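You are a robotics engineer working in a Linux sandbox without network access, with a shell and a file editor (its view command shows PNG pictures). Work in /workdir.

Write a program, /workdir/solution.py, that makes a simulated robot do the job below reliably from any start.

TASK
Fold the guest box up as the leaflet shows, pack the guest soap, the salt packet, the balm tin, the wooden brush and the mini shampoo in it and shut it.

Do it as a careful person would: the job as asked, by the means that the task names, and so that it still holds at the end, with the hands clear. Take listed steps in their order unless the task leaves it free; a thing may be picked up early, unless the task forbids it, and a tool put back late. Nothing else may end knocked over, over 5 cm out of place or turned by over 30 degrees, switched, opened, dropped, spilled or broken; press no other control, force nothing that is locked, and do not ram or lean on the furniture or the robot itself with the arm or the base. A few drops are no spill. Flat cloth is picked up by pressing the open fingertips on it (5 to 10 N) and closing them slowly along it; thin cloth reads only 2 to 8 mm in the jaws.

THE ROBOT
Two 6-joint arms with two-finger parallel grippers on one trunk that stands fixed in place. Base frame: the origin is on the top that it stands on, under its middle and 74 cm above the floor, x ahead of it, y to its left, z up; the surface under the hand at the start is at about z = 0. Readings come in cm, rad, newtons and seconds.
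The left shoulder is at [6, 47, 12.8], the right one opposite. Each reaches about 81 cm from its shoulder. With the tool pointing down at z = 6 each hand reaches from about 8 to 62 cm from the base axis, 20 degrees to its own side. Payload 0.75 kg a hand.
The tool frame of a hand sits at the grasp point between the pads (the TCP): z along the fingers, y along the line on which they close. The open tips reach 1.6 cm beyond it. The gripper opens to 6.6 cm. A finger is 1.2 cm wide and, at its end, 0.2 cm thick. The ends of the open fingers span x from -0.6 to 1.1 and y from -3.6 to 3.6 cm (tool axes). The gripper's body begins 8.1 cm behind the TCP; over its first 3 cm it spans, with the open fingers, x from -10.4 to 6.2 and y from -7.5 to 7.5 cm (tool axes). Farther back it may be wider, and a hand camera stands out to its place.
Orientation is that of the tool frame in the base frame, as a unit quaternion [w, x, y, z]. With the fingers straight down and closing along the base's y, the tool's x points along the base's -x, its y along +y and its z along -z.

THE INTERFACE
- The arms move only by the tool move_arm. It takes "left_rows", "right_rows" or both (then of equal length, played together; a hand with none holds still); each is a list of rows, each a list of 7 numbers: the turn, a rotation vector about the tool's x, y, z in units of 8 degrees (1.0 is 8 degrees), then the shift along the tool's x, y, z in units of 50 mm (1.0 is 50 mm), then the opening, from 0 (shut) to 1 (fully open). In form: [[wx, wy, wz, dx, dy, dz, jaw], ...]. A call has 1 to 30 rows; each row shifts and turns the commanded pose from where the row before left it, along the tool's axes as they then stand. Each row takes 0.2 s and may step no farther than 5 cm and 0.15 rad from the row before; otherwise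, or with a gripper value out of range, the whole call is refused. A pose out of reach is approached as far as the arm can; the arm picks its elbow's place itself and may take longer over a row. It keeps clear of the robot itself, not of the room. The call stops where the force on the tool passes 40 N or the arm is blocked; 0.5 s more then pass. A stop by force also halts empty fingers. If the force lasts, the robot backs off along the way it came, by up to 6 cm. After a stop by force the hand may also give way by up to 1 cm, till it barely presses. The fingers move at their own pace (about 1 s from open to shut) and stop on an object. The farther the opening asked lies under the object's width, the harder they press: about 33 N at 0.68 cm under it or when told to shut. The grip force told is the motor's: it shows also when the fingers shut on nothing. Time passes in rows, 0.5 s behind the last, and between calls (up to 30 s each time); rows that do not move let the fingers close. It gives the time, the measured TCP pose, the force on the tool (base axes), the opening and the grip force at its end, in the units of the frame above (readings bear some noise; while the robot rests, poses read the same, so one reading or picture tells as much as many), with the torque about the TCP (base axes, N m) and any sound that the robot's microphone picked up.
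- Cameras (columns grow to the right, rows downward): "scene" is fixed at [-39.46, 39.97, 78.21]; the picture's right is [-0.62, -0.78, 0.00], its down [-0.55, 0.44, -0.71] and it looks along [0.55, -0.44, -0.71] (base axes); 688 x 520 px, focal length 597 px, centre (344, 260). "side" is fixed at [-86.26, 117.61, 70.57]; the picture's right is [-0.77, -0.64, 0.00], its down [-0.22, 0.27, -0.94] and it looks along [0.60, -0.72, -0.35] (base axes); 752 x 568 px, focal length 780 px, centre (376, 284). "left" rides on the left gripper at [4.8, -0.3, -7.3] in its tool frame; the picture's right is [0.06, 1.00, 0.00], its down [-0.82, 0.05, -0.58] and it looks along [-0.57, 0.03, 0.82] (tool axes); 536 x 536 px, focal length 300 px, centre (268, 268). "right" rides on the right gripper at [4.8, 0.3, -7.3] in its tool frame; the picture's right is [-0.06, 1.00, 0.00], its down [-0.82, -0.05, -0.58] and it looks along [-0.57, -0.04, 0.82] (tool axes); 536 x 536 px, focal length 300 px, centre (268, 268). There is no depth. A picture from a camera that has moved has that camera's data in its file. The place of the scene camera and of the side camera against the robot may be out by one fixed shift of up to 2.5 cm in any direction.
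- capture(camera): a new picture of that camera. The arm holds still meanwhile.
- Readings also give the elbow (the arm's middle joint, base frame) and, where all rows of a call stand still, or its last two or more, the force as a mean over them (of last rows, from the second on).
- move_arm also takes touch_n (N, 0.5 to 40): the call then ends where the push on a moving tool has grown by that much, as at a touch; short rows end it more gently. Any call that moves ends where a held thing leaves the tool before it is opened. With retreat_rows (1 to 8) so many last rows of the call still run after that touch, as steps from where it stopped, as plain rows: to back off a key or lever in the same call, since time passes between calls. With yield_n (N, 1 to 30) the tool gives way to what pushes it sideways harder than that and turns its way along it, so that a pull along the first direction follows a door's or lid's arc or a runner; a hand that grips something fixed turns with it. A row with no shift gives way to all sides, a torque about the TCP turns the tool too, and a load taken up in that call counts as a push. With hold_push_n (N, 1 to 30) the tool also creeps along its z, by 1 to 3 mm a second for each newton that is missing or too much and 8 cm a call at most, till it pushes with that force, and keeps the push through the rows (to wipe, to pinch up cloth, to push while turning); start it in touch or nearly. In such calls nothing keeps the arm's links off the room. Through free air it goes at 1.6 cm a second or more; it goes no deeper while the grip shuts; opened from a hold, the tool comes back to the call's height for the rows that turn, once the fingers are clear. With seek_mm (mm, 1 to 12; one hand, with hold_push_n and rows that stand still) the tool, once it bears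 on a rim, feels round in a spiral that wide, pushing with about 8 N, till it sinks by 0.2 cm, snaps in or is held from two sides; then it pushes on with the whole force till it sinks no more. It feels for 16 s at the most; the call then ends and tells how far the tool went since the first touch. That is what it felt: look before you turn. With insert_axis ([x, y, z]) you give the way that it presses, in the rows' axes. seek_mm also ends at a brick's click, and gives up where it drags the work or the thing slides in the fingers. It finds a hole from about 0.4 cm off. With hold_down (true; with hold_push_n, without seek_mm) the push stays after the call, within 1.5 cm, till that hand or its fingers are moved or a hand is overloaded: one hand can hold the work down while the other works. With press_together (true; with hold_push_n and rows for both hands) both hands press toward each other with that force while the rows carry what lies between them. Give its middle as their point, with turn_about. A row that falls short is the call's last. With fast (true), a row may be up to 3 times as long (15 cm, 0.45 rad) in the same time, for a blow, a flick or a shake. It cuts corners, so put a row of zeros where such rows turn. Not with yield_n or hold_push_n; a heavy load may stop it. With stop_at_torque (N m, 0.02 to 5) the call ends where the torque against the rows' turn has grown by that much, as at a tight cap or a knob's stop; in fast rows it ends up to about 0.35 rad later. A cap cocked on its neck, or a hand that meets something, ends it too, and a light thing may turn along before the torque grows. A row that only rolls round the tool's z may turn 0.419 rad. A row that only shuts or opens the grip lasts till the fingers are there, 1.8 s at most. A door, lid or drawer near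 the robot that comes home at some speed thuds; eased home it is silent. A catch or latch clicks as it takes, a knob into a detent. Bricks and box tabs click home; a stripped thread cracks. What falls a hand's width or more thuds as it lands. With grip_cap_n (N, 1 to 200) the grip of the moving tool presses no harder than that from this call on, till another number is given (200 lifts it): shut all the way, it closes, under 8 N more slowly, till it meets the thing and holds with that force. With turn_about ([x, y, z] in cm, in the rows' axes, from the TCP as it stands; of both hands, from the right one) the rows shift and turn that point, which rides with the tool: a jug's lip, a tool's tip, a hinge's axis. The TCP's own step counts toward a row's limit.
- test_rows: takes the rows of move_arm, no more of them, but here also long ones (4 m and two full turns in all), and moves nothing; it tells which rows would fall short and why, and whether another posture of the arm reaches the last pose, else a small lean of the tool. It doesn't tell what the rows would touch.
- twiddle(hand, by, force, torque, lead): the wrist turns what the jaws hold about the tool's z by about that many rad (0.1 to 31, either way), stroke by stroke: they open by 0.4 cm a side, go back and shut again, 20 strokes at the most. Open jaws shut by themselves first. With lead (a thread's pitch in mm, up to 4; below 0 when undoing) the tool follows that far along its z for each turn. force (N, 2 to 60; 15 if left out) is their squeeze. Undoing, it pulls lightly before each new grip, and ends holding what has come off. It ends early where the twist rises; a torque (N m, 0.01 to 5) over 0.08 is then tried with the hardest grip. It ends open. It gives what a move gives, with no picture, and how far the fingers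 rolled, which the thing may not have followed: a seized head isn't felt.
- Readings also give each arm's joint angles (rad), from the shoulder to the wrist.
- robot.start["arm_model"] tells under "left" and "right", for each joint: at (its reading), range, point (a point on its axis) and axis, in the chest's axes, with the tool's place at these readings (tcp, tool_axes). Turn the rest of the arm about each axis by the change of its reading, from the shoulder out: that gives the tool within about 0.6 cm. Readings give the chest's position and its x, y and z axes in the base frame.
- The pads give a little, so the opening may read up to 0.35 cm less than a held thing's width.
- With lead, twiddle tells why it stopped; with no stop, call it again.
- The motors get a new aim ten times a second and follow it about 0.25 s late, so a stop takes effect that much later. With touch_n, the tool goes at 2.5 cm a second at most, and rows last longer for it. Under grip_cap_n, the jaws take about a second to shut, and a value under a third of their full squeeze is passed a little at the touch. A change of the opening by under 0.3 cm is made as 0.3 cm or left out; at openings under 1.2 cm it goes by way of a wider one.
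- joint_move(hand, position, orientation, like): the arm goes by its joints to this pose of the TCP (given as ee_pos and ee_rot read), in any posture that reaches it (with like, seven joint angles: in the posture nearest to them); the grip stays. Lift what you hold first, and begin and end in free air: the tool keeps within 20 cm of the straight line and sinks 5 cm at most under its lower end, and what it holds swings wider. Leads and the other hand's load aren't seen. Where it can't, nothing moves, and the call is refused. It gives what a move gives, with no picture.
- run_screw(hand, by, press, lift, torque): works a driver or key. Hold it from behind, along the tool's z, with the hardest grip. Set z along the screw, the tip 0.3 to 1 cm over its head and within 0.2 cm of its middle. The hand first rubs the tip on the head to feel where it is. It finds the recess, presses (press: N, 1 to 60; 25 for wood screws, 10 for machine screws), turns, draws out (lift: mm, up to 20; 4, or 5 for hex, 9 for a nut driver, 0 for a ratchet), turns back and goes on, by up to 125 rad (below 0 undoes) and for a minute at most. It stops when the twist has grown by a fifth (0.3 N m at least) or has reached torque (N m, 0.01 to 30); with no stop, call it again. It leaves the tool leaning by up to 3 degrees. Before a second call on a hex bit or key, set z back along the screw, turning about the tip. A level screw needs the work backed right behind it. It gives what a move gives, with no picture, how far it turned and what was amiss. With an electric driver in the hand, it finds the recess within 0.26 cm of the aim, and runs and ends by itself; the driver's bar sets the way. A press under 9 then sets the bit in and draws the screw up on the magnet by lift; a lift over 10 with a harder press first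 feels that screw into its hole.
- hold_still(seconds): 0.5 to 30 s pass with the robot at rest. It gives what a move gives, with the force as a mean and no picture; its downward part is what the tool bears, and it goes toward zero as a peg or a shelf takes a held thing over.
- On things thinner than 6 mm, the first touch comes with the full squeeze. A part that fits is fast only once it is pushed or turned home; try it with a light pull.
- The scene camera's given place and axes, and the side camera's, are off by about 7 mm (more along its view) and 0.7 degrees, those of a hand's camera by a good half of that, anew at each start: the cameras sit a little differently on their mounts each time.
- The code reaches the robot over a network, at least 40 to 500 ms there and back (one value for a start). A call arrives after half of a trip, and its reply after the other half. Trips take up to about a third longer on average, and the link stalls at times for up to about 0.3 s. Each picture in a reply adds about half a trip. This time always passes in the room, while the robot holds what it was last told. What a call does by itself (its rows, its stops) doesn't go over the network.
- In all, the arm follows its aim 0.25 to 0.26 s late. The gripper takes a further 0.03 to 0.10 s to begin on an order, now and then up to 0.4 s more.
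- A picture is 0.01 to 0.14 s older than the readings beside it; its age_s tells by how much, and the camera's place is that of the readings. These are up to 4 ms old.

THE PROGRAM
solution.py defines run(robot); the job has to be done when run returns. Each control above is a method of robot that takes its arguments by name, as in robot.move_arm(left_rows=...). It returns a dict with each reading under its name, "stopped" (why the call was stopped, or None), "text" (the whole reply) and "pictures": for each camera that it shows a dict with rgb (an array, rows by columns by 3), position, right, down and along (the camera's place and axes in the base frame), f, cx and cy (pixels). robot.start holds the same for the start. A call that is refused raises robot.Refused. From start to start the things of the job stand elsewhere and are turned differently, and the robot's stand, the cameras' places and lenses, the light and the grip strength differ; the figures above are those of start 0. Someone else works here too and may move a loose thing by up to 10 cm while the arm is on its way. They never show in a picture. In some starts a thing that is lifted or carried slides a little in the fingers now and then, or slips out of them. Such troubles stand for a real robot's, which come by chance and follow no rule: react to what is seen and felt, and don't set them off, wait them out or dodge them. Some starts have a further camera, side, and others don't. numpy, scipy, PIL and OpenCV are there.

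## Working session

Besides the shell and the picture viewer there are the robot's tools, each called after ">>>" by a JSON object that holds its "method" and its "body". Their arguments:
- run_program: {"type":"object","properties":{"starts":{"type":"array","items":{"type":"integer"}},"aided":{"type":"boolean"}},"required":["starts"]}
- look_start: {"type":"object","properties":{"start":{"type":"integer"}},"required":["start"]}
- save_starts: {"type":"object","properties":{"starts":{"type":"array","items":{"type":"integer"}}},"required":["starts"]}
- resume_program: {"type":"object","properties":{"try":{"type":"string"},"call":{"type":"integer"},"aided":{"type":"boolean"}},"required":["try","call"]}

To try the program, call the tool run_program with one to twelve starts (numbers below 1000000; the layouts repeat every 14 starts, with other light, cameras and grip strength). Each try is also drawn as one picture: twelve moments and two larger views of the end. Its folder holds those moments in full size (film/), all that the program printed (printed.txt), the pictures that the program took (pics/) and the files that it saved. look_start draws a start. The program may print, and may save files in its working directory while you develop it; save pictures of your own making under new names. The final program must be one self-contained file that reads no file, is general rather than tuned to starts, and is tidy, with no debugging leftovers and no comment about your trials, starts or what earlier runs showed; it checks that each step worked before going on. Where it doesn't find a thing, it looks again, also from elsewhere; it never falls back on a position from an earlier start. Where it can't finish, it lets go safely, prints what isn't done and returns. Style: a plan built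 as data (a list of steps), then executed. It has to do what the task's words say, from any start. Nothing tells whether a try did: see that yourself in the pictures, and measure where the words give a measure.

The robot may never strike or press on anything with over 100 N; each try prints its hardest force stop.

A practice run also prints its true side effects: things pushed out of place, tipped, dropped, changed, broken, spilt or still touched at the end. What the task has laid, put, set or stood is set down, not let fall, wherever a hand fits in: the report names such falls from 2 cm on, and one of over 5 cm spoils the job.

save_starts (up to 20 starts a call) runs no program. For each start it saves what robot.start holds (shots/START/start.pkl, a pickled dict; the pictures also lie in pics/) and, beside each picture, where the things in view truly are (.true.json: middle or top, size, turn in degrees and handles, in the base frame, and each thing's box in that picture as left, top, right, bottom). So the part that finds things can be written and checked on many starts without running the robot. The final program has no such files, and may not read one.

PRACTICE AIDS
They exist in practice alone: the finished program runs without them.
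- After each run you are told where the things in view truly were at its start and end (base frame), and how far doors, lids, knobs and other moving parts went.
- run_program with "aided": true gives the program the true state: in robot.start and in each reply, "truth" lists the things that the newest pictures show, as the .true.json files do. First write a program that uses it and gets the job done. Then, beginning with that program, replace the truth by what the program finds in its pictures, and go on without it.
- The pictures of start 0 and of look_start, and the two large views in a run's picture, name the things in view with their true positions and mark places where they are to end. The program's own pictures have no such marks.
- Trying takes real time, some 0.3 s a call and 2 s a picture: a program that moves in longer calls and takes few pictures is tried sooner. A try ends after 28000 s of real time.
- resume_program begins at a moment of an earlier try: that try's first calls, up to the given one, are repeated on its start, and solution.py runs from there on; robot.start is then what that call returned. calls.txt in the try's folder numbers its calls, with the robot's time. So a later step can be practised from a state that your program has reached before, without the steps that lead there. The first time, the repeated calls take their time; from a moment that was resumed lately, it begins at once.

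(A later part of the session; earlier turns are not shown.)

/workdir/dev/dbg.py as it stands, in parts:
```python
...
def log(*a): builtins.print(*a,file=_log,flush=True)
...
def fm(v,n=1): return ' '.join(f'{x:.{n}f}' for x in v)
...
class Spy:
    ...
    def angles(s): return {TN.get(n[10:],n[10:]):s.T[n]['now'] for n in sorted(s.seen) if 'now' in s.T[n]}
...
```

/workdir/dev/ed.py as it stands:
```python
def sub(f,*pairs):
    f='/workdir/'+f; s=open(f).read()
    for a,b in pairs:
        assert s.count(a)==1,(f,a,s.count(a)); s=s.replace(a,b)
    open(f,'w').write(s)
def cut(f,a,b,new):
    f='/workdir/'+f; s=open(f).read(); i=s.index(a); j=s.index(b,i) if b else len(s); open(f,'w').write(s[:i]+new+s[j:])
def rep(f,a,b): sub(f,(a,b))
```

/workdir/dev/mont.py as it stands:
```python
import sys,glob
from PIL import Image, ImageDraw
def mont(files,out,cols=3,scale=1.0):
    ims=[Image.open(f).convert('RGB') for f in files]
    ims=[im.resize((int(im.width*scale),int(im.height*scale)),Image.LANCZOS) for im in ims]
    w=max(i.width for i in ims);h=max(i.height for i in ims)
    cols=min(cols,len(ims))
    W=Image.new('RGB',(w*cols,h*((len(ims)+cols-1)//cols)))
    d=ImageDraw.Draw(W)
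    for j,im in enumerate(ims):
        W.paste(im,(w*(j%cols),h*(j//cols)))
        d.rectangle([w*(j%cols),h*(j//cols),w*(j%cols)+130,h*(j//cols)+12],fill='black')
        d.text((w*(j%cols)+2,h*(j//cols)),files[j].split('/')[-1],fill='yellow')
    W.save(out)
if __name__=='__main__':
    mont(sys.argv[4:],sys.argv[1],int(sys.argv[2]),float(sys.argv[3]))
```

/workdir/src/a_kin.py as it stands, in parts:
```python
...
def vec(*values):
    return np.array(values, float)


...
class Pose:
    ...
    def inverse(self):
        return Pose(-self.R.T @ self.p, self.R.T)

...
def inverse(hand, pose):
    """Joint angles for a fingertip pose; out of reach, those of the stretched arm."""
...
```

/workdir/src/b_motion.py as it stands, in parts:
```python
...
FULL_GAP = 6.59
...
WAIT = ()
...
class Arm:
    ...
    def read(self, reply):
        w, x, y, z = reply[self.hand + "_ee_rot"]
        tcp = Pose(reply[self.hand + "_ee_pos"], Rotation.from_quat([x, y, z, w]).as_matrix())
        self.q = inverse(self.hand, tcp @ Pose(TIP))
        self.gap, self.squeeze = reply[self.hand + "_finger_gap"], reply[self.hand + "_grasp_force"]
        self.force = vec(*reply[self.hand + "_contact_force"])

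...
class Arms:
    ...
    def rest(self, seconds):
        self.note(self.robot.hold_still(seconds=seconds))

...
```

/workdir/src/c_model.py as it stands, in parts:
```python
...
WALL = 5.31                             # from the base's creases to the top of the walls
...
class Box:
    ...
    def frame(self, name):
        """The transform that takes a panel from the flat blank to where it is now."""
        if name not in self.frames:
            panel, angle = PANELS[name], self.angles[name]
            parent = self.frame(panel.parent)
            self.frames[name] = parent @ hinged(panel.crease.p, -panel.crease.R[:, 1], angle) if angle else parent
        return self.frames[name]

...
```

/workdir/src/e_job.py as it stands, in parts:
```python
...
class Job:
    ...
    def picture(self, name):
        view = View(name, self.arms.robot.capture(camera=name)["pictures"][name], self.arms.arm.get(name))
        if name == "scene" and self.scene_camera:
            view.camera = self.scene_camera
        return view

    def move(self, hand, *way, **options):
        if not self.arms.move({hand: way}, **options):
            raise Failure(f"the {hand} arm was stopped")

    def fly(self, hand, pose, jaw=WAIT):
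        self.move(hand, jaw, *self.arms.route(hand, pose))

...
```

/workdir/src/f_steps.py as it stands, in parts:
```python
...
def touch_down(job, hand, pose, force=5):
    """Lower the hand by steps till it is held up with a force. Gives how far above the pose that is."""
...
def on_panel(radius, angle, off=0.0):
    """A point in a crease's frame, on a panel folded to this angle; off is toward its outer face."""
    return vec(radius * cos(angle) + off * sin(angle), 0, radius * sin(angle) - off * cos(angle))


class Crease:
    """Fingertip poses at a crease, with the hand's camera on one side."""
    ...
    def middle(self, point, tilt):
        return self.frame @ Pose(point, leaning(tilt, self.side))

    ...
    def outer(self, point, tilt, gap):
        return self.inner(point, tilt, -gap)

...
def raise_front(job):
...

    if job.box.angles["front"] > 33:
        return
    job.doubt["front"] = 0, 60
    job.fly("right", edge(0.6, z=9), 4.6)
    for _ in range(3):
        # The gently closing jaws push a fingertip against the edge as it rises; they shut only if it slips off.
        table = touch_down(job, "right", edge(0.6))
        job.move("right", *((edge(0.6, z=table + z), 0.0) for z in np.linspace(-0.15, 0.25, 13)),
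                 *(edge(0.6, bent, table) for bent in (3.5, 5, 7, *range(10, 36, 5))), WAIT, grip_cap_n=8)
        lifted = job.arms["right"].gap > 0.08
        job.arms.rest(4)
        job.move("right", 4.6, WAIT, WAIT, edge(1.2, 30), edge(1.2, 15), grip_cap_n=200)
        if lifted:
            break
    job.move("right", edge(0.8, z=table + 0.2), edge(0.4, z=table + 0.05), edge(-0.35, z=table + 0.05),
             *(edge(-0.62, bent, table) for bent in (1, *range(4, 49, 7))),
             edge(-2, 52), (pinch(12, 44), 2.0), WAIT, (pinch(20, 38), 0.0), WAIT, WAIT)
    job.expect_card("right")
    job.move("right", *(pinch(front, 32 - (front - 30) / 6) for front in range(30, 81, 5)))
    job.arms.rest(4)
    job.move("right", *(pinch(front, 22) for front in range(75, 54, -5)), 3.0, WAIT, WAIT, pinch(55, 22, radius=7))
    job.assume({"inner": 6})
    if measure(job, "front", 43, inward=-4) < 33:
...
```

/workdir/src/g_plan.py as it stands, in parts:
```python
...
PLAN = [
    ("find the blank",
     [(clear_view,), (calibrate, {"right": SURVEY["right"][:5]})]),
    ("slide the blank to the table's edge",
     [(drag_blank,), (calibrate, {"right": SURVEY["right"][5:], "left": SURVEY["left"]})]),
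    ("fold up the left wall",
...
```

```bash
cd /workdir && cut -c1-160 runs/117_start33/log.txt
```

```text
  #198 r at 9.3 1.5 9.5 err -0.1 0.0 0.1 F 1 -0 2 gap 4.59 0 | 13.6 -17.0 14.6 LBE=91 LFE=88 LS=89 RBE=90 RFE=88 RS=88
  #199 r at 9.3 1.6 1.2 err -0.1 0.1 0.1 F -1 -1 2 gap 4.59 0 | 13.6 -17.0 14.6 
  #200 r at 9.2 1.6 0.9 err -0.2 0.1 0.2 F -0 0 1 gap 4.59 0 | 13.6 -17.0 14.6 
  #201 r at 9.3 1.5 0.6 err -0.1 0.0 0.1 F -0 0 2 gap 4.59 0 | 13.6 -17.0 14.6 
  #202 r at 9.4 1.6 0.4 err -0.0 0.1 0.1 F -1 0 2 gap 4.59 0 | 13.6 -17.0 14.6 
  #203 r at 9.4 1.6 0.3 err -0.0 0.1 0.2 F 1 -2 14 gap 4.59 0 | 13.6 -17.0 14.6 
  #204 r at 8.5 1.6 4.4 err 0.0 0.1 -0.0 F 0 1 -3 gap 0.06 0 | 13.6 -17.0 14.6 
  #206 r at 10.1 1.5 2.5 err 0.2 0.0 0.0 F 0 -1 2 gap 4.62 0 | 13.6 -17.0 14.6 
  #207 r at 9.5 1.5 1.2 err 0.0 0.0 0.1 F 0 1 2 gap 4.62 0 | 13.6 -17.0 14.6 
  #208 r at 9.5 1.6 0.8 err 0.1 0.1 0.1 F 1 0 1 gap 4.62 0 | 13.6 -17.0 14.6 
  #209 r at 9.5 1.6 0.5 err 0.0 0.1 0.0 F 1 0 1 gap 4.62 0 | 13.6 -17.0 14.6 
  #210 r at 9.3 1.6 0.4 err -0.1 0.1 0.1 F -1 -1 2 gap 4.62 0 | 13.6 -17.0 14.6 
  #211 r at 9.4 1.6 0.3 err -0.1 0.1 0.2 F 2 -4 16 gap 4.62 0 | 13.6 -17.0 14.6 
  #212 r at 8.4 1.5 4.4 err 0.0 0.0 -0.1 F -0 1 -3 gap 0.0 0 | 13.6 -17.0 14.5 
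  #214 r at 10.0 1.5 2.5 err 0.1 -0.0 0.1 F 0 -1 2 gap 4.62 0 | 13.6 -17.0 14.5 
  #215 r at 9.4 1.5 1.1 err -0.0 0.0 0.0 F 1 1 1 gap 4.62 0 | 13.6 -17.0 14.5 
  #216 r at 9.5 1.4 0.7 err 0.1 -0.1 0.0 F 0 -0 1 gap 4.62 0 | 13.6 -17.0 14.5 
  #217 r at 9.5 1.5 0.5 err 0.0 0.0 -0.0 F 1 -1 2 gap 4.62 0 | 13.6 -17.0 14.5 
  #218 r at 9.4 1.5 0.3 err -0.0 0.0 -0.0 F 0 0 4 gap 4.62 0 | 13.6 -17.0 14.5 
  #219 r at 9.4 1.5 0.2 err 0.0 0.0 0.1 F 2 -4 24 gap 4.59 0 | 13.6 -17.0 14.5 
  #220 r at 8.5 1.6 4.4 err 0.1 0.1 -0.1 F 0 1 -1 gap 0.0 14 | 13.6 -17.0 14.5 
  #222 r at 10.0 1.5 2.5 err 0.2 0.0 0.0 F -0 0 2 gap 4.65 0 | 13.6 -17.0 14.5 
  #223 r at 7.4 1.5 4.8 err 0.1 -0.0 -0.3 F -0 1 -2 gap 0.0 16 | 13.6 -17.0 14.5 
  >> roll the front wall over the ears and lock it: the right hand missed the card #223 | 13.6 -17.0 14.5 
  >> Not done: roll the front wall over the ears and lock it; fold the lid's right wing; fold the lid's left wing and its flap; tow the box to where both hands 
  #224 l at -13.3 -0.1 0.6 err -0.2 -0.1 0.1 F -1 0 1 gap 0.0 17 | 13.6 -17.0 14.5 
  #225 l at -16.2 -0.1 9.4 err 0.0 -0.1 -0.0 F -0 1 -2 gap 1.51 0 | 13.6 -17.0 14.7 
  #227 r at 7.4 1.6 4.9 err 0.1 0.1 -0.2 F -0 1 -2 gap 0.0 15 | 13.6 -17.0 14.7 
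  #228 r at 9.7 1.4 14.3 err 0.1 -0.1 -0.3 F -1 2 -1 gap 1.51 0 | 13.6 -17.0 14.7 
END 677
```

```bash
cd /workdir && cat > tmp/x.py <<'E'
ATTEMPTS=1; FRAMES={17:'front'}
def raise_front(job):
    crease = Crease(job.box.crease("front", (1.5, 0)), -1)
    def edge(reach, bent=0, z=0):
        return crease.outer(vec(WALL, 0, z) + on_panel(5.79 + reach, bent), min(27, 10 + 0.4 * bent), 4.6)
    def note():
        A=job.arms['right']; T=job.arms.robot.T; P=crease.frame.inverse()@A.pose
        log('        outer',fm(max((P@(s*Y*A.gap/2) for s in (1,-1)),key=lambda p:p[0]),2),[T['guest box '+n]['now'] for n in ('front wall','wall top','inner wall')])
    job.fly("right", edge(0.6, z=9), 4.6)
    table = touch_down(job, "right", edge(0.6)); log('table',table); note()
    job.picture('right')
    for z in np.linspace(-0.15, 0.25, 5):
        job.move("right", (edge(0.6, z=table + z), 0.0), grip_cap_n=8); note()
    job.picture('right')
    for bent in (3.5,5,7,10):
        job.move("right", edge(0.6, bent, table)); note()
PLAN[5][1][2]=(raise_front,)
E
dev/mk 114_start33:17 --last 17 --loud 17 -x tmp/x.py
```

```text
resume 114_start33 call 195 [594.8]
```

>>> {"method": "resume_program", "body": {"try": "114_start33", "call": 195, "aided": true}}

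```text
start 33: the program ran to its end; ended at 616 s after 19 calls; force stops 0; side effects: guest box is still touched; guest box inner is still touched; picture: runs/118_start33/film.png
truly, at the start (base frame, cm): guest box middle [6.8, -19.9, 0.2], turned 14.0 degrees; guest soap middle [27.7, -55.0, 1.1], turned 61.0 degrees; guest box inside top [6.7, -19.7, 0.3], turned 14.0 degrees; salt packet middle [14.6, 19.5, 1.1], turned -40.0 degrees; balm tin middle [19.8, -44.6, 1.0], turned 18.0 degrees; wooden brush middle [37.0, 6.2, 1.1], turned 43.0 degrees; mini shampoo middle [31.3, 27.0, 1.1], turned -160.0 degrees; pocket tissue pack middle [54.0, 37.0, 5.3], turned -98.0 degrees; guest box leaflet middle [48.5, -20.8, 13.3], turned -88.0 degrees; guest box right front ear middle [21.6, -28.3, 0.2], turned to -0.0 degrees (shut 90.0, open 0.0); bath salts jar middle [55.0, -54.0, 5.5], turned -90.0 degrees; guest box inner wall middle [11.1, -37.1, 0.2], turned to -0.0 degrees (shut 90.0, open 0.0); guest box wall top middle [10.4, -34.3, 0.2], turned to -0.0 degrees (shut 90.0, open 0.0); guest box front wall middle [9.7, -31.4, 0.2], turned to -0.0 degrees (shut 90.0, open 0.0); guest box right side middle [18.7, -16.9, 0.2], turned to 0.0 degrees (shut 90.0, open 0.0); bubble bath bottle middle [56.0, -64.0, 11.5], turned -104.0 degrees
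truly, at the end (base frame, cm): guest box middle [13.6, -17.0, 0.1], turned 15.0 degrees; guest soap middle [27.7, -55.0, 1.1], turned 61.0 degrees; salt packet middle [15.0, 19.7, 1.1], turned -46.0 degrees; balm tin middle [19.8, -44.6, 1.0], turned 18.0 degrees; wooden brush middle [37.0, 6.2, 1.1], turned 43.0 degrees; mini shampoo middle [31.3, 27.0, 1.1], turned -160.0 degrees; guest box inner wall middle [18.1, -34.1, 1.0], turned to 4.1 degrees (shut 90.0, open 0.0); guest box wall top middle [17.3, -31.3, 0.4], turned to 4.4 degrees (shut 90.0, open 0.0); guest box back wall middle [10.6, -5.5, 0.1], turned to 0.1 degrees (shut 90.0, open 0.0); guest box right back ear middle [18.0, -6.8, 2.9], turned to 90.4 degrees (shut 90.0, open 0.0); guest box left back ear middle [4.9, -10.2, 2.9], turned to 91.2 degrees (shut 90.0, open 0.0); guest box front wall middle [16.6, -28.4, 0.3], turned to 2.6 degrees (shut 90.0, open 0.0); guest box right side middle [23.0, -14.5, 2.8], turned to 88.4 degrees (shut 90.0, open 0.0); guest box left side middle [4.2, -19.4, 2.8], turned to 88.6 degrees (shut 90.0, open 0.0); guest box right front ear middle [22.4, -23.9, 2.9], turned to 88.0 degrees (shut 90.0, open 0.0); guest box left front ear middle [9.3, -27.3, 2.9], turned to 88.1 degrees (shut 90.0, open 0.0)
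truly, parts that move: guest box right front ear turns from 90 (shut) to 0 (open) degrees: -0 at the start, -0 to 88 on the way, 88 at the end; guest box inner wall turns from 90 (shut) to 0 (open) degrees: -0 at the start, -0 to 4.1 on the way, 4.1 at the end; guest box wall top turns from 90 (shut) to 0 (open) degrees: -0 at the start, -0 to 4.4 on the way, 4.4 at the end; guest box front wall turns from 90 (shut) to 0 (open) degrees: -0 at the start, -0 to 2.6 on the way, 2.6 at the end; guest box right side turns from 90 (shut) to 0 (open) degrees: 0 at the start, 0 to 88.5 on the way, 88.4 at the end; guest box back wall turns from 90 (shut) to 0 (open) degrees: 0.1 at the start, 0.1 to 0.1 on the way, 0.1 at the end; guest box right back ear turns from 90 (shut) to 0 (open) degrees: 90.4 at the start, 90.4 to 90.4 on the way, 90.4 at the end; guest box left back ear turns from 90 (shut) to 0 (open) degrees: 91.2 at the start, 91.2 to 91.2 on the way, 91.2 at the end
```

```bash
cd /workdir && cut -c1-160 runs/118_start33/log.txt; ls runs/118_start33
```

```text
  #198 r at 9.3 1.5 9.6 err -0.1 -0.0 0.2 F 1 -0 2 gap 4.59 0 | 13.6 -17.0 14.6 LBE=91 LS=89 RBE=90 RFE=88 RS=88
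  #199 r at 9.3 1.6 1.3 err -0.2 0.1 0.2 F -1 -1 2 gap 4.59 0 | 13.6 -17.0 14.6 
  #200 r at 9.3 1.6 0.9 err -0.1 0.1 0.2 F -0 0 1 gap 4.59 0 | 13.6 -17.0 14.6 
  #201 r at 9.3 1.6 0.6 err -0.1 0.1 0.1 F -0 0 2 gap 4.59 0 | 13.6 -17.0 14.6 
  #202 r at 9.4 1.6 0.4 err -0.1 0.1 0.1 F -0 0 2 gap 4.59 0 | 13.6 -17.0 14.6 
  #203 r at 9.4 1.6 0.3 err -0.0 0.1 0.2 F 1 -4 15 gap 4.56 0 | 13.6 -17.0 14.6 
table -0.1281562180450908
        outer 11.63 0.07 -0.13 [0.4, 0.1, -0.0]
  #205 r at 9.5 1.6 0.2 err 0.1 0.1 0.1 F 0 -0 2 gap 3.72 0 | 13.6 -17.0 14.6 LFE=88
        outer 11.36 0.06 -0.11 [0.4, 0.1, -0.0]
  #206 r at 9.8 1.5 0.1 err 0.4 0.0 -0.1 F 8 3 -2 gap 2.35 4 | 13.6 -17.0 14.6 
        outer 10.97 0.05 -0.05 [0.5, 0.1, -0.0]
  #207 r at 10.1 1.5 0.2 err 0.6 0.0 -0.1 F 11 -1 -2 gap 1.88 5 | 13.6 -17.0 14.6 
        outer 10.99 0.04 0.07 [1.2, 0.1, -0.0]
  #208 r at 10.1 1.5 0.3 err 0.7 0.0 -0.2 F 14 1 -3 gap 1.71 7 | 13.6 -17.0 14.6 FW=2
        outer 10.97 0.05 0.13 [1.5, 0.1, -0.0]
  #209 r at 10.1 1.5 0.3 err 0.7 0.0 -0.2 F 14 1 -4 gap 1.71 7 | 13.6 -17.0 14.5 
        outer 10.96 0.05 0.18 [1.7, 0.1, -0.0]
  #211 r at 10.1 1.5 0.5 err 0.7 0.0 -0.2 F 14 3 -2 gap 1.68 7 | 13.6 -17.0 14.4 
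        outer 10.93 0.06 0.39 [2.6, 0.4, -0.0]
  #212 r at 10.1 1.5 0.6 err 0.6 0.0 -0.3 F 12 2 -2 gap 1.68 6 | 13.6 -17.0 14.4 
        outer 10.89 0.04 0.48 [2.6, 0.8, 0.5]
  #213 r at 10.1 1.5 0.9 err 0.7 0.0 -0.2 F 13 1 -2 gap 1.57 7 | 13.6 -17.0 14.4 IW=2 WT=2
        outer 10.88 0.05 0.79 [2.6, 2.5, 2.1]
  #214 r at 10.1 1.5 1.3 err 0.7 0.0 -0.2 F 13 -0 -2 gap 1.57 6 | 13.6 -17.0 14.4 IW=4 WT=4
        outer 10.85 0.05 1.12 [2.6, 4.3, 3.9]
17 #214 raise_fron d 0.01 -0.06 0.54 FW-3 IW-4 RFE+3 | 13.6 -17.0 14.4 
c204_right.png
c210_right.png
calls.txt
film
film.png
log.txt
meta.pkl
pics
printed.txt
solution.py
states.pkl
```

```bash
cd /workdir && python3 - <<'E'
exec(open('/workdir/dev/ed.py').read())
rep('src/f_steps.py','''        job.move("right", *((edge(0.6, z=table + z), 0.0) for z in np.linspace(-0.15, 0.25, 13)),
                 *(edge(0.6, bent, table) for bent in (3.5, 5, 7, *range(10, 36, 5))), WAIT, grip_cap_n=8)
''','''        job.move("right", *((edge(0.6, z=table + z), 0.0) for z in np.linspace(-0.17, 0, 20)), grip_cap_n=8)
        job.move("right", *(edge(0.6, bent, table) for bent in (1, 2, 3.5, 5, 7, *range(10, 36, 5))), WAIT)
''')
E
cat > tmp/x.py <<'E'
ATTEMPTS=1; FRAMES={17:'front',18:'front'}
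E
dev/mk 114_start33:17 --last 19 --loud 17 -x tmp/x.py
```

```text
resume 114_start33 call 195 [594.8]
```

>>> {"method": "resume_program", "body": {"try": "114_start33", "call": 195, "aided": true}}

```text
start 33: the program ran to its end; ended at 746 s after 58 calls; force stops 0; side effects: guest box is still touched; picture: runs/119_start33/film.png
truly, at the start (base frame, cm): guest box middle [6.8, -19.9, 0.2], turned 14.0 degrees; guest soap middle [27.7, -55.0, 1.1], turned 61.0 degrees; guest box inside top [6.7, -19.7, 0.3], turned 14.0 degrees; salt packet middle [14.6, 19.5, 1.1], turned -40.0 degrees; balm tin middle [19.8, -44.6, 1.0], turned 18.0 degrees; wooden brush middle [37.0, 6.2, 1.1], turned 43.0 degrees; mini shampoo middle [31.3, 27.0, 1.1], turned -160.0 degrees; pocket tissue pack middle [54.0, 37.0, 5.3], turned -98.0 degrees; guest box leaflet middle [48.5, -20.8, 13.3], turned -88.0 degrees; guest box right front ear middle [21.6, -28.3, 0.2], turned to -0.0 degrees (shut 90.0, open 0.0); bath salts jar middle [55.0, -54.0, 5.5], turned -90.0 degrees; guest box inner wall middle [11.1, -37.1, 0.2], turned to -0.0 degrees (shut 90.0, open 0.0); guest box wall top middle [10.4, -34.3, 0.2], turned to -0.0 degrees (shut 90.0, open 0.0); guest box front wall middle [9.7, -31.4, 0.2], turned to -0.0 degrees (shut 90.0, open 0.0); guest box right side middle [18.7, -16.9, 0.2], turned to 0.0 degrees (shut 90.0, open 0.0); bubble bath bottle middle [56.0, -64.0, 11.5], turned -104.0 degrees
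truly, at the end (base frame, cm): guest box middle [13.7, -16.9, 0.1], turned 15.0 degrees; guest soap middle [27.7, -55.0, 1.1], turned 61.0 degrees; guest box inside top [13.7, -16.7, 0.3], turned 15.0 degrees; salt packet middle [15.0, 19.7, 1.1], turned -47.0 degrees; balm tin middle [19.8, -44.6, 1.0], turned 18.0 degrees; wooden brush middle [37.0, 6.2, 1.1], turned 43.0 degrees; mini shampoo middle [31.3, 27.0, 1.1], turned -160.0 degrees; guest box back wall middle [10.6, -5.5, 0.2], turned to 0.2 degrees (shut 90.0, open 0.0); guest box right back ear middle [17.9, -6.6, 2.8], turned to 90.2 degrees (shut 90.0, open 0.0); guest box left back ear middle [4.9, -10.2, 2.8], turned to 91.1 degrees (shut 90.0, open 0.0); guest box right side middle [23.0, -14.3, 2.8], turned to 89.6 degrees (shut 90.0, open 0.0); guest box left side middle [4.4, -19.5, 2.8], turned to 89.5 degrees (shut 90.0, open 0.0); guest box wall top middle [16.1, -25.4, 5.5], turned to 87.6 degrees (shut 90.0, open 0.0); guest box inner wall middle [16.0, -25.1, 2.9], turned to 91.6 degrees (shut 90.0, open 0.0); guest box front wall middle [16.2, -25.8, 2.8], turned to 89.5 degrees (shut 90.0, open 0.0); guest box right front ear middle [22.6, -23.6, 2.8], turned to 89.6 degrees (shut 90.0, open 0.0)
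truly, parts that move: guest box right front ear turns from 90 (shut) to 0 (open) degrees: -0 at the start, -0 to 95 on the way, 89.6 at the end; guest box inner wall turns from 90 (shut) to 0 (open) degrees: -0 at the start, -1 to 108.5 on the way, 91.6 at the end; guest box wall top turns from 90 (shut) to 0 (open) degrees: -0 at the start, -1 to 98.1 on the way, 87.6 at the end; guest box front wall turns from 90 (shut) to 0 (open) degrees: -0 at the start, -0 to 90.7 on the way, 89.5 at the end; guest box right side turns from 90 (shut) to 0 (open) degrees: 0 at the start, 0 to 90.4 on the way, 89.6 at the end; guest box back wall turns from 90 (shut) to 0 (open) degrees: 0.1 at the start, 0.1 to 0.2 on the way, 0.2 at the end; guest box right back ear turns from 90 (shut) to 0 (open) degrees: 90.4 at the start, 90.2 to 90.4 on the way, 90.2 at the end; guest box left back ear turns from 90 (shut) to 0 (open) degrees: 91.2 at the start, 91.1 to 91.2 on the way, 91.1 at the end
```

```bash
cd /workdir && cut -c1-160 runs/119_start33/log.txt
```

```text
  #198 r at 9.3 1.5 9.6 err -0.2 -0.0 0.2 F 1 -0 2 gap 4.59 0 | 13.6 -17.0 14.6 LBE=91 LS=89 RBE=90 RFE=88 RS=88
  #199 r at 9.3 1.6 1.2 err -0.1 0.1 0.1 F -1 -1 2 gap 4.59 0 | 13.6 -17.0 14.6 
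  #200 r at 9.3 1.6 0.8 err -0.1 0.1 0.1 F -0 0 1 gap 4.59 0 | 13.6 -17.0 14.6 
  #201 r at 9.3 1.6 0.6 err -0.1 0.1 0.1 F -0 0 2 gap 4.59 0 | 13.6 -17.0 14.6 
  #202 r at 9.3 1.6 0.4 err -0.1 0.1 0.1 F -1 0 2 gap 4.59 0 | 13.6 -17.0 14.6 
  #203 r at 9.4 1.6 0.3 err -0.0 0.1 0.2 F 0 -2 11 gap 4.59 0 | 13.6 -17.0 14.6 
  #204 r at 10.0 1.5 0.1 err 0.6 -0.0 -0.2 F 13 1 -3 gap 1.82 7 | 13.6 -17.0 14.5 
  #205 r at 8.4 1.6 4.5 err -0.0 0.1 0.0 F -0 0 -4 gap 0.0 0 | 13.6 -17.0 14.5 
  #207 r at 10.0 1.5 2.5 err 0.1 0.0 0.1 F 0 -0 1 gap 4.65 0 | 13.6 -17.0 14.5 
  #208 r at 9.4 1.5 1.1 err 0.0 0.0 0.0 F 1 0 1 gap 4.65 0 | 13.6 -17.0 14.5 
  #209 r at 9.4 1.6 0.7 err -0.0 0.1 0.0 F 1 0 2 gap 4.65 0 | 13.6 -17.0 14.5 
  #210 r at 9.4 1.6 0.6 err -0.1 0.1 0.1 F -1 -0 2 gap 4.65 0 | 13.6 -17.0 14.5 
  #211 r at 9.4 1.6 0.3 err -0.0 0.1 0.0 F 1 -0 2 gap 4.65 0 | 13.6 -17.0 14.5 
  #212 r at 9.4 1.7 0.3 err -0.0 0.2 0.2 F 3 -3 17 gap 4.65 0 | 13.6 -17.0 14.5 
  #213 r at 10.1 1.5 0.1 err 0.6 0.0 -0.1 F 13 -0 -1 gap 1.6 6 | 13.6 -17.0 14.5 
  #214 r at 8.5 1.6 4.6 err 0.0 0.1 0.2 F -1 1 -3 gap 0.0 0 | 13.6 -17.0 14.6 
  #216 r at 10.0 1.6 2.6 err 0.1 0.1 0.1 F -0 0 2 gap 4.65 0 | 13.6 -17.0 14.5 
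  #217 r at 9.4 1.6 1.1 err 0.0 0.1 0.0 F 0 -1 2 gap 4.65 0 | 13.6 -17.0 14.5 
  #218 r at 9.5 1.6 0.7 err 0.0 0.1 -0.0 F 0 0 2 gap 4.65 0 | 13.6 -17.0 14.5 
  #219 r at 9.5 1.6 0.5 err 0.0 0.1 -0.0 F 0 -0 3 gap 4.65 0 | 13.6 -17.0 14.5 
  #220 r at 9.5 1.6 0.3 err 0.0 0.1 -0.0 F 2 -0 6 gap 4.62 0 | 13.6 -17.0 14.5 
  #221 r at 9.5 1.6 0.3 err 0.0 0.1 0.2 F 3 -5 21 gap 4.62 0 | 13.6 -17.0 14.5 
  #222 r at 10.0 1.6 0.1 err 0.6 0.1 -0.2 F 14 1 -2 gap 1.62 7 | 13.6 -16.9 14.3 
  #223 r at 8.5 1.7 4.5 err 0.0 0.2 0.1 F -0 1 -3 gap 0.0 1 | 13.6 -16.9 14.3 
  #225 r at 10.0 1.7 2.5 err 0.1 0.2 0.1 F 1 0 0 gap 4.56 0 | 13.6 -16.9 14.3 
  #226 r at 7.3 1.4 5.0 err -0.1 -0.1 -0.2 F -4 0 -5 gap 0.31 20 | 13.6 -16.8 15.1 FW=20 IW=19 WT=16
  #227 r at 0.2 1.5 9.2 err 0.1 -0.0 -0.0 F 4 -2 -5 gap 0.22 21 | 13.7 -16.9 15.3 FW=77 IW=14 WT=11
  #229 r at 5.1 1.5 11.6 err 0.2 0.0 -0.2 F -1 0 -3 gap 3.0 0 | 13.7 -16.9 15.3 FW=42 IW=7 WT=5
  #230 r at 4.4 0.6 16.0 err 0.0 0.1 0.0 F 0 -3 -2 gap 6.61 0 | 13.7 -16.9 15.3 LFE=88
17 #232 raise_fron d -0.02 -0.14 -0.07 RFE+3 | 13.7 -16.9 15.3 
   !! #239 ['heard: click, click']
18 #240 roll_over d -0.01 -0.11 -0.15 FW-47 IW-94 | 13.7 -16.9 15.4 FW=90 IW=100 LFE=90 RFE=90 WT=80
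19 #253 lock_front d 0.04 0.05 0.27  | 13.7 -16.9 15.6 IW=92 WT=88
```

```bash
cd /workdir && cat > tmp/x.py <<'E'
ATTEMPTS=1; FRAMES={17:'front'}
def raise_front(job):
    crease = Crease(job.box.crease("front", (1.5, 0)), -1)
    def edge(reach, bent=0, z=0):
        return crease.outer(vec(WALL, 0, z) + on_panel(5.79 + reach, bent), min(27, 10 + 0.4 * bent), 4.6)
    def note(*a):
        A=job.arms['right']; T=job.arms.robot.T; P=crease.frame.inverse()@A.pose
        f,r,i=[T['guest box '+n]['now'] for n in ('front wall','wall top','inner wall')]
        e=on_panel(WALL,f)+on_panel(0.67,f+r)+on_panel(5.12,f+r+i)
        log('   ',*a,'outer',fm(max((P@(s*Y*A.gap/2) for s in (1,-1)),key=lambda p:p[0])[::2],2),'edge',fm(e[::2],2),f,r,i,'gap',A.gap,'F',fm(crease.frame.R.T@A.force,0))
    job.fly("right", edge(0.6, z=9), 4.6)
    for groups in ([(1,2),(3.5,5),(7,10),(15,20),(25,30)],[(1,),(2,),(3.5,),(5,),(7,),(10,),(15,),(20,),(25,),(30,),(35,)]):
        table = touch_down(job, "right", edge(0.6)); note('table',round(table,2))
        job.move("right", *((edge(0.6, z=table + z), 0.0) for z in np.linspace(-0.17, 0, 20)), grip_cap_n=8); note()
        for g in groups:
            job.move("right", *(edge(0.6, bent, table) for bent in g)); note(g)
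            if job.arms['right'].gap<0.08: break
        else: return
        job.move("right", 4.6, WAIT, WAIT, edge(1.2, 30), edge(1.2, 15), grip_cap_n=200)
PLAN[5][1][2]=(raise_front,)
E
dev/mk 114_start33:17 --last 17 -x tmp/x.py
```

```text
resume 114_start33 call 195 [594.8]
```

>>> {"method": "resume_program", "body": {"try": "114_start33", "call": 195, "aided": true}}

```text
start 33: the program ran to its end; ended at 623 s after 14 calls; force stops 0; side effects: guest box is still touched; guest box inner is still touched; picture: runs/120_start33/film.png
truly, at the start (base frame, cm): guest box middle [6.8, -19.9, 0.2], turned 14.0 degrees; guest soap middle [27.7, -55.0, 1.1], turned 61.0 degrees; guest box inside top [6.7, -19.7, 0.3], turned 14.0 degrees; salt packet middle [14.6, 19.5, 1.1], turned -40.0 degrees; balm tin middle [19.8, -44.6, 1.0], turned 18.0 degrees; wooden brush middle [37.0, 6.2, 1.1], turned 43.0 degrees; mini shampoo middle [31.3, 27.0, 1.1], turned -160.0 degrees; pocket tissue pack middle [54.0, 37.0, 5.3], turned -98.0 degrees; guest box leaflet middle [48.5, -20.8, 13.3], turned -88.0 degrees; guest box right front ear middle [21.6, -28.3, 0.2], turned to -0.0 degrees (shut 90.0, open 0.0); bath salts jar middle [55.0, -54.0, 5.5], turned -90.0 degrees; guest box inner wall middle [11.1, -37.1, 0.2], turned to -0.0 degrees (shut 90.0, open 0.0); guest box wall top middle [10.4, -34.3, 0.2], turned to -0.0 degrees (shut 90.0, open 0.0); guest box front wall middle [9.7, -31.4, 0.2], turned to -0.0 degrees (shut 90.0, open 0.0); guest box right side middle [18.7, -16.9, 0.2], turned to 0.0 degrees (shut 90.0, open 0.0); bubble bath bottle middle [56.0, -64.0, 11.5], turned -104.0 degrees
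truly, at the end (base frame, cm): guest box middle [13.6, -17.0, 0.2], turned 15.0 degrees; guest soap middle [27.7, -55.0, 1.1], turned 61.0 degrees; salt packet middle [15.0, 19.7, 1.1], turned -46.0 degrees; balm tin middle [19.8, -44.6, 1.0], turned 18.0 degrees; wooden brush middle [37.0, 6.2, 1.1], turned 43.0 degrees; mini shampoo middle [31.3, 27.0, 1.1], turned -160.0 degrees; guest box inner wall middle [18.0, -33.7, 2.4], turned to 11.7 degrees (shut 90.0, open 0.0); guest box wall top middle [17.3, -31.2, 1.0], turned to 12.3 degrees (shut 90.0, open 0.0); guest box back wall middle [10.6, -5.5, 0.2], turned to 0.1 degrees (shut 90.0, open 0.0); guest box right back ear middle [18.0, -6.7, 2.9], turned to 90.4 degrees (shut 90.0, open 0.0); guest box left back ear middle [4.8, -10.2, 2.9], turned to 91.2 degrees (shut 90.0, open 0.0); guest box front wall middle [16.6, -28.4, 0.5], turned to 7.5 degrees (shut 90.0, open 0.0); guest box right side middle [23.0, -14.5, 2.8], turned to 88.4 degrees (shut 90.0, open 0.0); guest box left side middle [4.2, -19.4, 2.8], turned to 88.6 degrees (shut 90.0, open 0.0); guest box right front ear middle [22.4, -23.9, 2.9], turned to 87.9 degrees (shut 90.0, open 0.0); guest box left front ear middle [9.3, -27.3, 2.9], turned to 88.1 degrees (shut 90.0, open 0.0)
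truly, parts that move: guest box right front ear turns from 90 (shut) to 0 (open) degrees: -0 at the start, -0 to 88 on the way, 87.9 at the end; guest box inner wall turns from 90 (shut) to 0 (open) degrees: -0 at the start, -0 to 12.9 on the way, 11.7 at the end; guest box wall top turns from 90 (shut) to 0 (open) degrees: -0 at the start, -0 to 13.3 on the way, 12.3 at the end; guest box front wall turns from 90 (shut) to 0 (open) degrees: -0 at the start, -0 to 7.5 on the way, 7.5 at the end; guest box right side turns from 90 (shut) to 0 (open) degrees: 0 at the start, 0 to 88.5 on the way, 88.4 at the end; guest box back wall turns from 90 (shut) to 0 (open) degrees: 0.1 at the start, 0.1 to 0.1 on the way, 0.1 at the end; guest box right back ear turns from 90 (shut) to 0 (open) degrees: 90.4 at the start, 90.4 to 90.4 on the way, 90.4 at the end; guest box left back ear turns from 90 (shut) to 0 (open) degrees: 91.2 at the start, 91.2 to 91.2 on the way, 91.2 at the end
```

```bash
cd /workdir && cut -c1-160 runs/120_start33/log.txt
```

```text
    table -0.13 outer 11.66 -0.13 edge 11.10 0.09 0.4 0.1 -0.0 gap 4.59 F 2 -3 17
    outer 10.90 -0.01 edge 11.10 0.18 0.9 0.1 -0.0 gap 1.74 F 14 -1 -2
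    (1, 2) outer 10.89 0.16 edge 11.09 0.36 1.8 0.1 -0.0 gap 1.6 F 13 -1 -3
    (3.5, 5) outer 10.89 0.56 edge 11.07 0.77 3.1 1.1 0.7 gap 1.62 F 13 -1 -3
    (7, 10) outer 10.81 1.14 edge 10.99 1.34 3.1 4.1 3.7 gap 1.6 F 12 -0 -3
    (15, 20) outer 10.22 2.49 edge 10.43 2.93 2.8 13.3 12.9 gap 0.95 F 12 -1 -1
    (25, 30) outer 10.02 3.19 edge 10.26 3.60 7.5 12.3 11.7 gap 0.78 F 13 5 -17
17 #209 raise_fron d 0.02 -0.10 0.31 FW-8 IW-12 RFE+3 | 13.6 -17.0 14.7 FW=8 IW=12 LBE=91 LS=89 RBE=90 RFE=88 RS=88 WT=12
```

```bash
cd /workdir && python3 - <<'E'
s=open('tmp/x.py').read()
s=s.replace("for groups in ([(1,2),(3.5,5),(7,10),(15,20),(25,30)],[(1,),(2,),(3.5,),(5,),(7,),(10,),(15,),(20,),(25,),(30,),(35,)]):","slow=35*np.linspace(0.1,1,30)**2\n    for groups in [[(1,2,3.5,5,7,10)],[slow[:15]]]*2+[[(1,2,3.5,5,7,10,15,20)],[slow]]:")
s=s.replace("note(g)","note(len(g),round(g[-1]))").replace("        else: return\n","").replace("; note('table',round(table,2))","").replace("grip_cap_n=200)","grip_cap_n=200); note('free')")
open('tmp/x.py','w').write(s)
E
dev/mk 114_start33:17 --last 17 -x tmp/x.py
```

```text
resume 114_start33 call 195 [594.8]
```

>>> {"method": "resume_program", "body": {"try": "114_start33", "call": 195, "aided": true}}

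```text
start 33: the program ran to its end; ended at 730 s after 51 calls; force stops 0; side effects: guest box is still touched; guest box inner is still touched; picture: runs/121_start33/film.png
truly, at the start (base frame, cm): guest box middle [6.8, -19.9, 0.2], turned 14.0 degrees; guest soap middle [27.7, -55.0, 1.1], turned 61.0 degrees; guest box inside top [6.7, -19.7, 0.3], turned 14.0 degrees; salt packet middle [14.6, 19.5, 1.1], turned -40.0 degrees; balm tin middle [19.8, -44.6, 1.0], turned 18.0 degrees; wooden brush middle [37.0, 6.2, 1.1], turned 43.0 degrees; mini shampoo middle [31.3, 27.0, 1.1], turned -160.0 degrees; pocket tissue pack middle [54.0, 37.0, 5.3], turned -98.0 degrees; guest box leaflet middle [48.5, -20.8, 13.3], turned -88.0 degrees; guest box right front ear middle [21.6, -28.3, 0.2], turned to -0.0 degrees (shut 90.0, open 0.0); bath salts jar middle [55.0, -54.0, 5.5], turned -90.0 degrees; guest box inner wall middle [11.1, -37.1, 0.2], turned to -0.0 degrees (shut 90.0, open 0.0); guest box wall top middle [10.4, -34.3, 0.2], turned to -0.0 degrees (shut 90.0, open 0.0); guest box front wall middle [9.7, -31.4, 0.2], turned to -0.0 degrees (shut 90.0, open 0.0); guest box right side middle [18.7, -16.9, 0.2], turned to 0.0 degrees (shut 90.0, open 0.0); bubble bath bottle middle [56.0, -64.0, 11.5], turned -104.0 degrees
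truly, at the end (base frame, cm): guest box middle [13.7, -16.9, 0.1], turned 15.0 degrees; guest soap middle [27.7, -55.0, 1.1], turned 61.0 degrees; salt packet middle [15.0, 19.7, 1.1], turned -46.0 degrees; balm tin middle [19.8, -44.6, 1.0], turned 18.0 degrees; wooden brush middle [37.0, 6.2, 1.1], turned 43.0 degrees; mini shampoo middle [31.3, 27.0, 1.1], turned -160.0 degrees; guest box inner wall middle [18.1, -33.3, 3.1], turned to 9.1 degrees (shut 90.0, open 0.0); guest box wall top middle [17.5, -31.0, 1.3], turned to 16.9 degrees (shut 90.0, open 0.0); guest box back wall middle [10.6, -5.5, 0.2], turned to 0.3 degrees (shut 90.0, open 0.0); guest box right back ear middle [17.9, -6.6, 2.9], turned to 90.3 degrees (shut 90.0, open 0.0); guest box left back ear middle [4.8, -10.2, 2.9], turned to 91.1 degrees (shut 90.0, open 0.0); guest box front wall middle [16.8, -28.2, 0.7], turned to 11.1 degrees (shut 90.0, open 0.0); guest box right side middle [23.0, -14.3, 2.8], turned to 88.3 degrees (shut 90.0, open 0.0); guest box left side middle [4.3, -19.4, 2.8], turned to 88.5 degrees (shut 90.0, open 0.0); guest box right front ear middle [22.6, -23.7, 2.9], turned to 87.8 degrees (shut 90.0, open 0.0); guest box left front ear middle [9.5, -27.3, 2.9], turned to 88.0 degrees (shut 90.0, open 0.0)
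truly, parts that move: guest box right front ear turns from 90 (shut) to 0 (open) degrees: -0 at the start, -0 to 88 on the way, 87.8 at the end; guest box inner wall turns from 90 (shut) to 0 (open) degrees: -0 at the start, -0 to 15 on the way, 9.1 at the end; guest box wall top turns from 90 (shut) to 0 (open) degrees: -0 at the start, -0 to 23.4 on the way, 16.9 at the end; guest box front wall turns from 90 (shut) to 0 (open) degrees: -0 at the start, -0 to 11.3 on the way, 11.1 at the end; guest box right side turns from 90 (shut) to 0 (open) degrees: 0 at the start, 0 to 88.5 on the way, 88.3 at the end; guest box back wall turns from 90 (shut) to 0 (open) degrees: 0.1 at the start, 0.1 to 0.3 on the way, 0.3 at the end; guest box right back ear turns from 90 (shut) to 0 (open) degrees: 90.4 at the start, 90.3 to 90.4 on the way, 90.3 at the end; guest box left back ear turns from 90 (shut) to 0 (open) degrees: 91.2 at the start, 91.1 to 91.2 on the way, 91.1 at the end
```

```bash
cd /workdir && cut -c1-160 runs/121_start33/log.txt
```

```text
    outer 10.93 -0.06 edge 11.10 0.15 0.7 0.1 0.0 gap 1.85 F 12 1 -3
    6 10 outer 10.79 1.19 edge 10.98 1.40 3.1 4.4 4.1 gap 1.34 F 14 -2 -2
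    free outer 12.28 1.84 edge 11.10 0.20 0.3 0.7 0.8 gap 4.65 F 1 -1 1
    outer 10.87 0.01 edge 11.09 0.35 0.1 1.6 1.9 gap 1.88 F 12 2 -2
    15 10 outer 10.71 1.17 edge 10.96 1.50 2.9 5.1 4.8 gap 1.29 F 12 -1 -2
    free outer 12.01 1.87 edge 11.10 0.22 0.3 0.8 0.9 gap 4.59 F -0 0 1
    outer 10.84 -0.01 edge 11.09 0.34 -0.0 1.7 1.9 gap 1.93 F 9 0 -2
    6 10 outer 10.72 1.07 edge 10.98 1.43 3.3 4.4 4.0 gap 1.51 F 11 -1 -2
    free outer 12.21 1.86 edge 11.10 0.22 0.3 0.8 0.9 gap 4.62 F 0 -0 2
    outer 10.82 0.02 edge 11.09 0.37 -0.0 1.8 2.1 gap 1.88 F 8 -2 -1
    15 10 outer 10.70 1.15 edge 10.96 1.51 3.4 4.7 4.3 gap 1.29 F 13 -2 -2
    free outer 12.26 1.95 edge 11.10 0.22 0.3 0.8 0.9 gap 4.59 F 1 0 1
    outer 10.82 -0.04 edge 11.09 0.32 -0.0 1.5 1.9 gap 1.88 F 9 1 -2
    8 20 outer 10.33 2.31 edge 10.62 2.65 4.3 10.1 9.6 gap 1.06 F 12 -1 -1
    free outer 12.12 1.86 edge 11.10 0.11 0.2 0.4 0.4 gap 4.65 F 0 -1 2
    outer 10.80 -0.02 edge 11.10 0.19 0.2 0.8 0.8 gap 1.71 F 10 0 -3
    30 35 outer 9.12 4.33 edge 9.44 4.65 7.1 23.4 15.0 gap 0.31 F 7 1 -0
    free outer 12.24 1.92 edge 9.86 4.47 11.3 17.0 9.1 gap 4.65 F -0 0 2
17 #246 raise_fron d -0.10 -0.17 -0.28 FW-11 IW-9 RFE+3 | 13.7 -16.9 15.3 FW=11 IW=9 LBE=91 LS=88 RBE=90 RFE=88 RS=88 WT=17
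```

```bash
cd /workdir && ls runs/121_start33/film runs/121_start33/pics | tail -22; python3 dev/mont.py tmp/m.png 2 1 $(ls runs/121_start33/pics/*right.png | tail -2)
```

```text
runs/121_start33/film:
00_593s.png
01_593s.png
02_626s.png
03_626s.png
04_626s.png
05_660s.png
06_660s.png
07_700s.png
08_700s.png
09_700s.png
10_730s.png
11_730s.pngls: cannot access 'runs/121_start33/pics': No such file or directory
ls: cannot access 'runs/121_start33/pics/*right.png': No such file or directory
Traceback (most recent call last):
  File "/workdir/dev/mont.py", line 16, in <module>
    mont(sys.argv[4:],sys.argv[1],int(sys.argv[2]),float(sys.argv[3]))
    ~~~~^^^^^^^^^^^^^^^^^^^^^^^^^^^^^^^^^^^^^^^^^^^^^^^^^^^^^^^^^^^^^^
  File "/workdir/dev/mont.py", line 6, in mont
    w=max(i.width for i in ims);h=max(i.height for i in ims)
ValueError: max() iterable argument is empty
```

View /workdir/tmp/m.png

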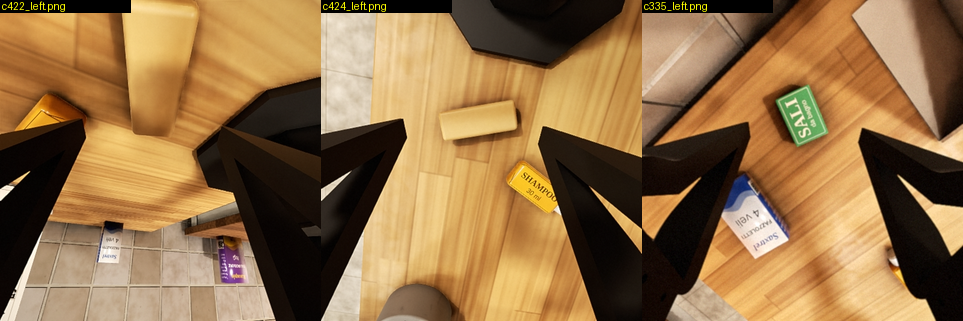

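View /workdir/runs/121_start33/film/11_730s.png

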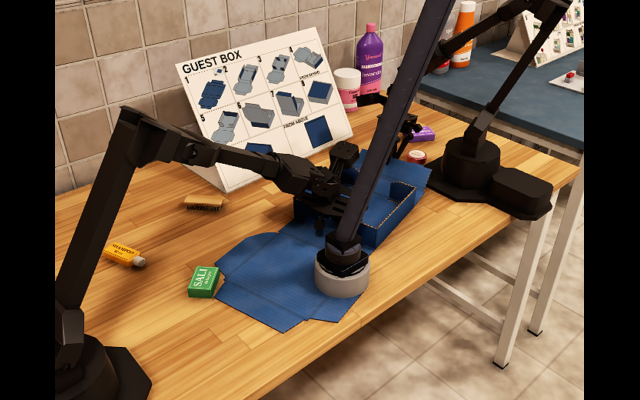

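```bash
cd /workdir && python3 - <<'E'
exec(open('/workdir/dev/ed.py').read())
cut('src/f_steps.py','def raise_front(job):','    job.move("right", edge(0.8, z=table + 0.2)','''def raise_front(job):
    """Lift the inner wall's edge till it stays off the table, then take it and pull the front wall up by it."""
    crease = Crease(job.box.crease("front", (1.5, 0)), -1)

    def edge(reach, bent=0, z=0, gap=4.6):
        return crease.outer(vec(WALL, 0, z) + on_panel(5.79 + reach, bent), min(27, 10 + 0.4 * bent), gap)

    def beside(bent=0, z=0):
        return edge(0.6, bent, z, FULL_GAP)

    def pinch(front, bent, radius=3.4):
        point = on_panel(WALL, front) + on_panel(0.67, front + bent / 2) + on_panel(radius, front + bent)
        return crease.middle(point, min(27, 90 - front - bent))

    if job.box.angles["front"] > 33:
        return
    job.doubt["front"] = 0, 60
    job.fly("right", beside(z=9), FULL_GAP)
    for _ in range(3):
        # The gently closing jaws push a fingertip against the edge as it rises; they shut only if it slips off.
        table = touch_down(job, "right", beside())
        job.move("right", *((beside(z=table + z), 0.0) for z in np.linspace(-0.17, 0, 20)), grip_cap_n=8)
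        job.move("right", *(beside(bent, table) for bent in 30 * np.linspace(0.15, 1, 20) ** 2))
        gap = job.arms["right"].gap
        job.move("right", max(0.0, gap - 0.4))
        job.arms.rest(4)
        job.move("right", FULL_GAP, WAIT, WAIT, beside(15), grip_cap_n=200)
        if gap > 0.08:
            break
''')
rep('src/f_steps.py','job.move("right", edge(0.8, z=table + 0.2), edge(0.4','job.move("right", edge(1.2, 15), 4.6, edge(0.8, z=table + 0.2), edge(0.4')
E
cat > tmp/x.py <<'E'
ATTEMPTS=1; FRAMES={17:'front',18:'front'}
E
dev/mk 114_start33:17 --last 17 --loud 17 -x tmp/x.py
```

```text
resume 114_start33 call 195 [594.8]
```

>>> {"method": "resume_program", "body": {"try": "114_start33", "call": 195, "aided": true}}

```text
start 33: the program ran to its end; ended at 646 s after 20 calls; force stops 0; side effects: none; picture: runs/122_start33/film.png
truly, at the start (base frame, cm): guest box middle [6.8, -19.9, 0.2], turned 14.0 degrees; guest soap middle [27.7, -55.0, 1.1], turned 61.0 degrees; guest box inside top [6.7, -19.7, 0.3], turned 14.0 degrees; salt packet middle [14.6, 19.5, 1.1], turned -40.0 degrees; balm tin middle [19.8, -44.6, 1.0], turned 18.0 degrees; wooden brush middle [37.0, 6.2, 1.1], turned 43.0 degrees; mini shampoo middle [31.3, 27.0, 1.1], turned -160.0 degrees; pocket tissue pack middle [54.0, 37.0, 5.3], turned -98.0 degrees; guest box leaflet middle [48.5, -20.8, 13.3], turned -88.0 degrees; guest box right front ear middle [21.6, -28.3, 0.2], turned to -0.0 degrees (shut 90.0, open 0.0); bath salts jar middle [55.0, -54.0, 5.5], turned -90.0 degrees; guest box inner wall middle [11.1, -37.1, 0.2], turned to -0.0 degrees (shut 90.0, open 0.0); guest box wall top middle [10.4, -34.3, 0.2], turned to -0.0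 degrees (shut 90.0, open 0.0); guest box front wall middle [9.7, -31.4, 0.2], turned to -0.0 degrees (shut 90.0, open 0.0); guest box right side middle [18.7, -16.9, 0.2], turned to 0.0 degrees (shut 90.0, open 0.0); bubble bath bottle middle [56.0, -64.0, 11.5], turned -104.0 degrees
truly, at the end (base frame, cm): guest box middle [13.6, -17.0, 0.2], turned 15.0 degrees; guest soap middle [27.7, -55.0, 1.1], turned 61.0 degrees; guest box inside top [13.6, -16.8, 0.3], turned 15.0 degrees; salt packet middle [15.0, 19.7, 1.1], turned -46.0 degrees; balm tin middle [19.8, -44.6, 1.0], turned 18.0 degrees; wooden brush middle [37.0, 6.2, 1.1], turned 43.0 degrees; mini shampoo middle [31.3, 27.0, 1.1], turned -160.0 degrees; guest box right back ear middle [18.0, -6.7, 2.9], turned to 90.3 degrees (shut 90.0, open 0.0); guest box left back ear middle [4.8, -10.2, 2.9], turned to 91.2 degrees (shut 90.0, open 0.0); guest box back wall middle [10.6, -5.5, 0.2], turned to 0.1 degrees (shut 90.0, open 0.0); guest box right side middle [23.0, -14.5, 2.8], turned to 88.4 degrees (shut 90.0, open 0.0); guest box left side middle [4.2, -19.4, 2.8], turned to 88.6 degrees (shut 90.0, open 0.0); guest box inner wall middle [18.1, -34.1, 0.3], turned to 1.2 degrees (shut 90.0, open 0.0); guest box wall top middle [17.4, -31.3, 0.2], turned to 1.1 degrees (shut 90.0, open 0.0); guest box right front ear middle [22.4, -23.9, 2.9], turned to 87.9 degrees (shut 90.0, open 0.0); guest box front wall middle [16.6, -28.4, 0.2], turned to 0.5 degrees (shut 90.0, open 0.0)
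truly, parts that move: guest box right front ear turns from 90 (shut) to 0 (open) degrees: -0 at the start, -0 to 88 on the way, 87.9 at the end; guest box inner wall turns from 90 (shut) to 0 (open) degrees: -0 at the start, -0.5 to 10.3 on the way, 1.2 at the end; guest box wall top turns from 90 (shut) to 0 (open) degrees: -0 at the start, -0.7 to 10.9 on the way, 1.1 at the end; guest box front wall turns from 90 (shut) to 0 (open) degrees: -0 at the start, -0 to 8.7 on the way, 0.5 at the end; guest box right side turns from 90 (shut) to 0 (open) degrees: 0 at the start, 0 to 88.5 on the way, 88.4 at the end; guest box back wall turns from 90 (shut) to 0 (open) degrees: 0.1 at the start, 0.1 to 0.2 on the way, 0.1 at the end; guest box right back ear turns from 90 (shut) to 0 (open) degrees: 90.4 at the start, 90.3 to 90.4 on the way, 90.3 at the end; guest box left back ear turns from 90 (shut) to 0 (open) degrees: 91.2 at the start, 91.2 to 91.2 on the way, 91.2 at the end
roll the front wall over the ears and lock it: the right hand missed the card
Not done: roll the front wall over the ears and lock it; fold the lid's right wing; fold the lid's left wing and its flap; tow the box to where both hands reach in; pack the guest soap; pack the salt packet; pack the balm tin; pack the wooden brush; pack the mini shampoo; tow the box to where the lid can swing; shut the lid; press the front wall home and draw back
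```

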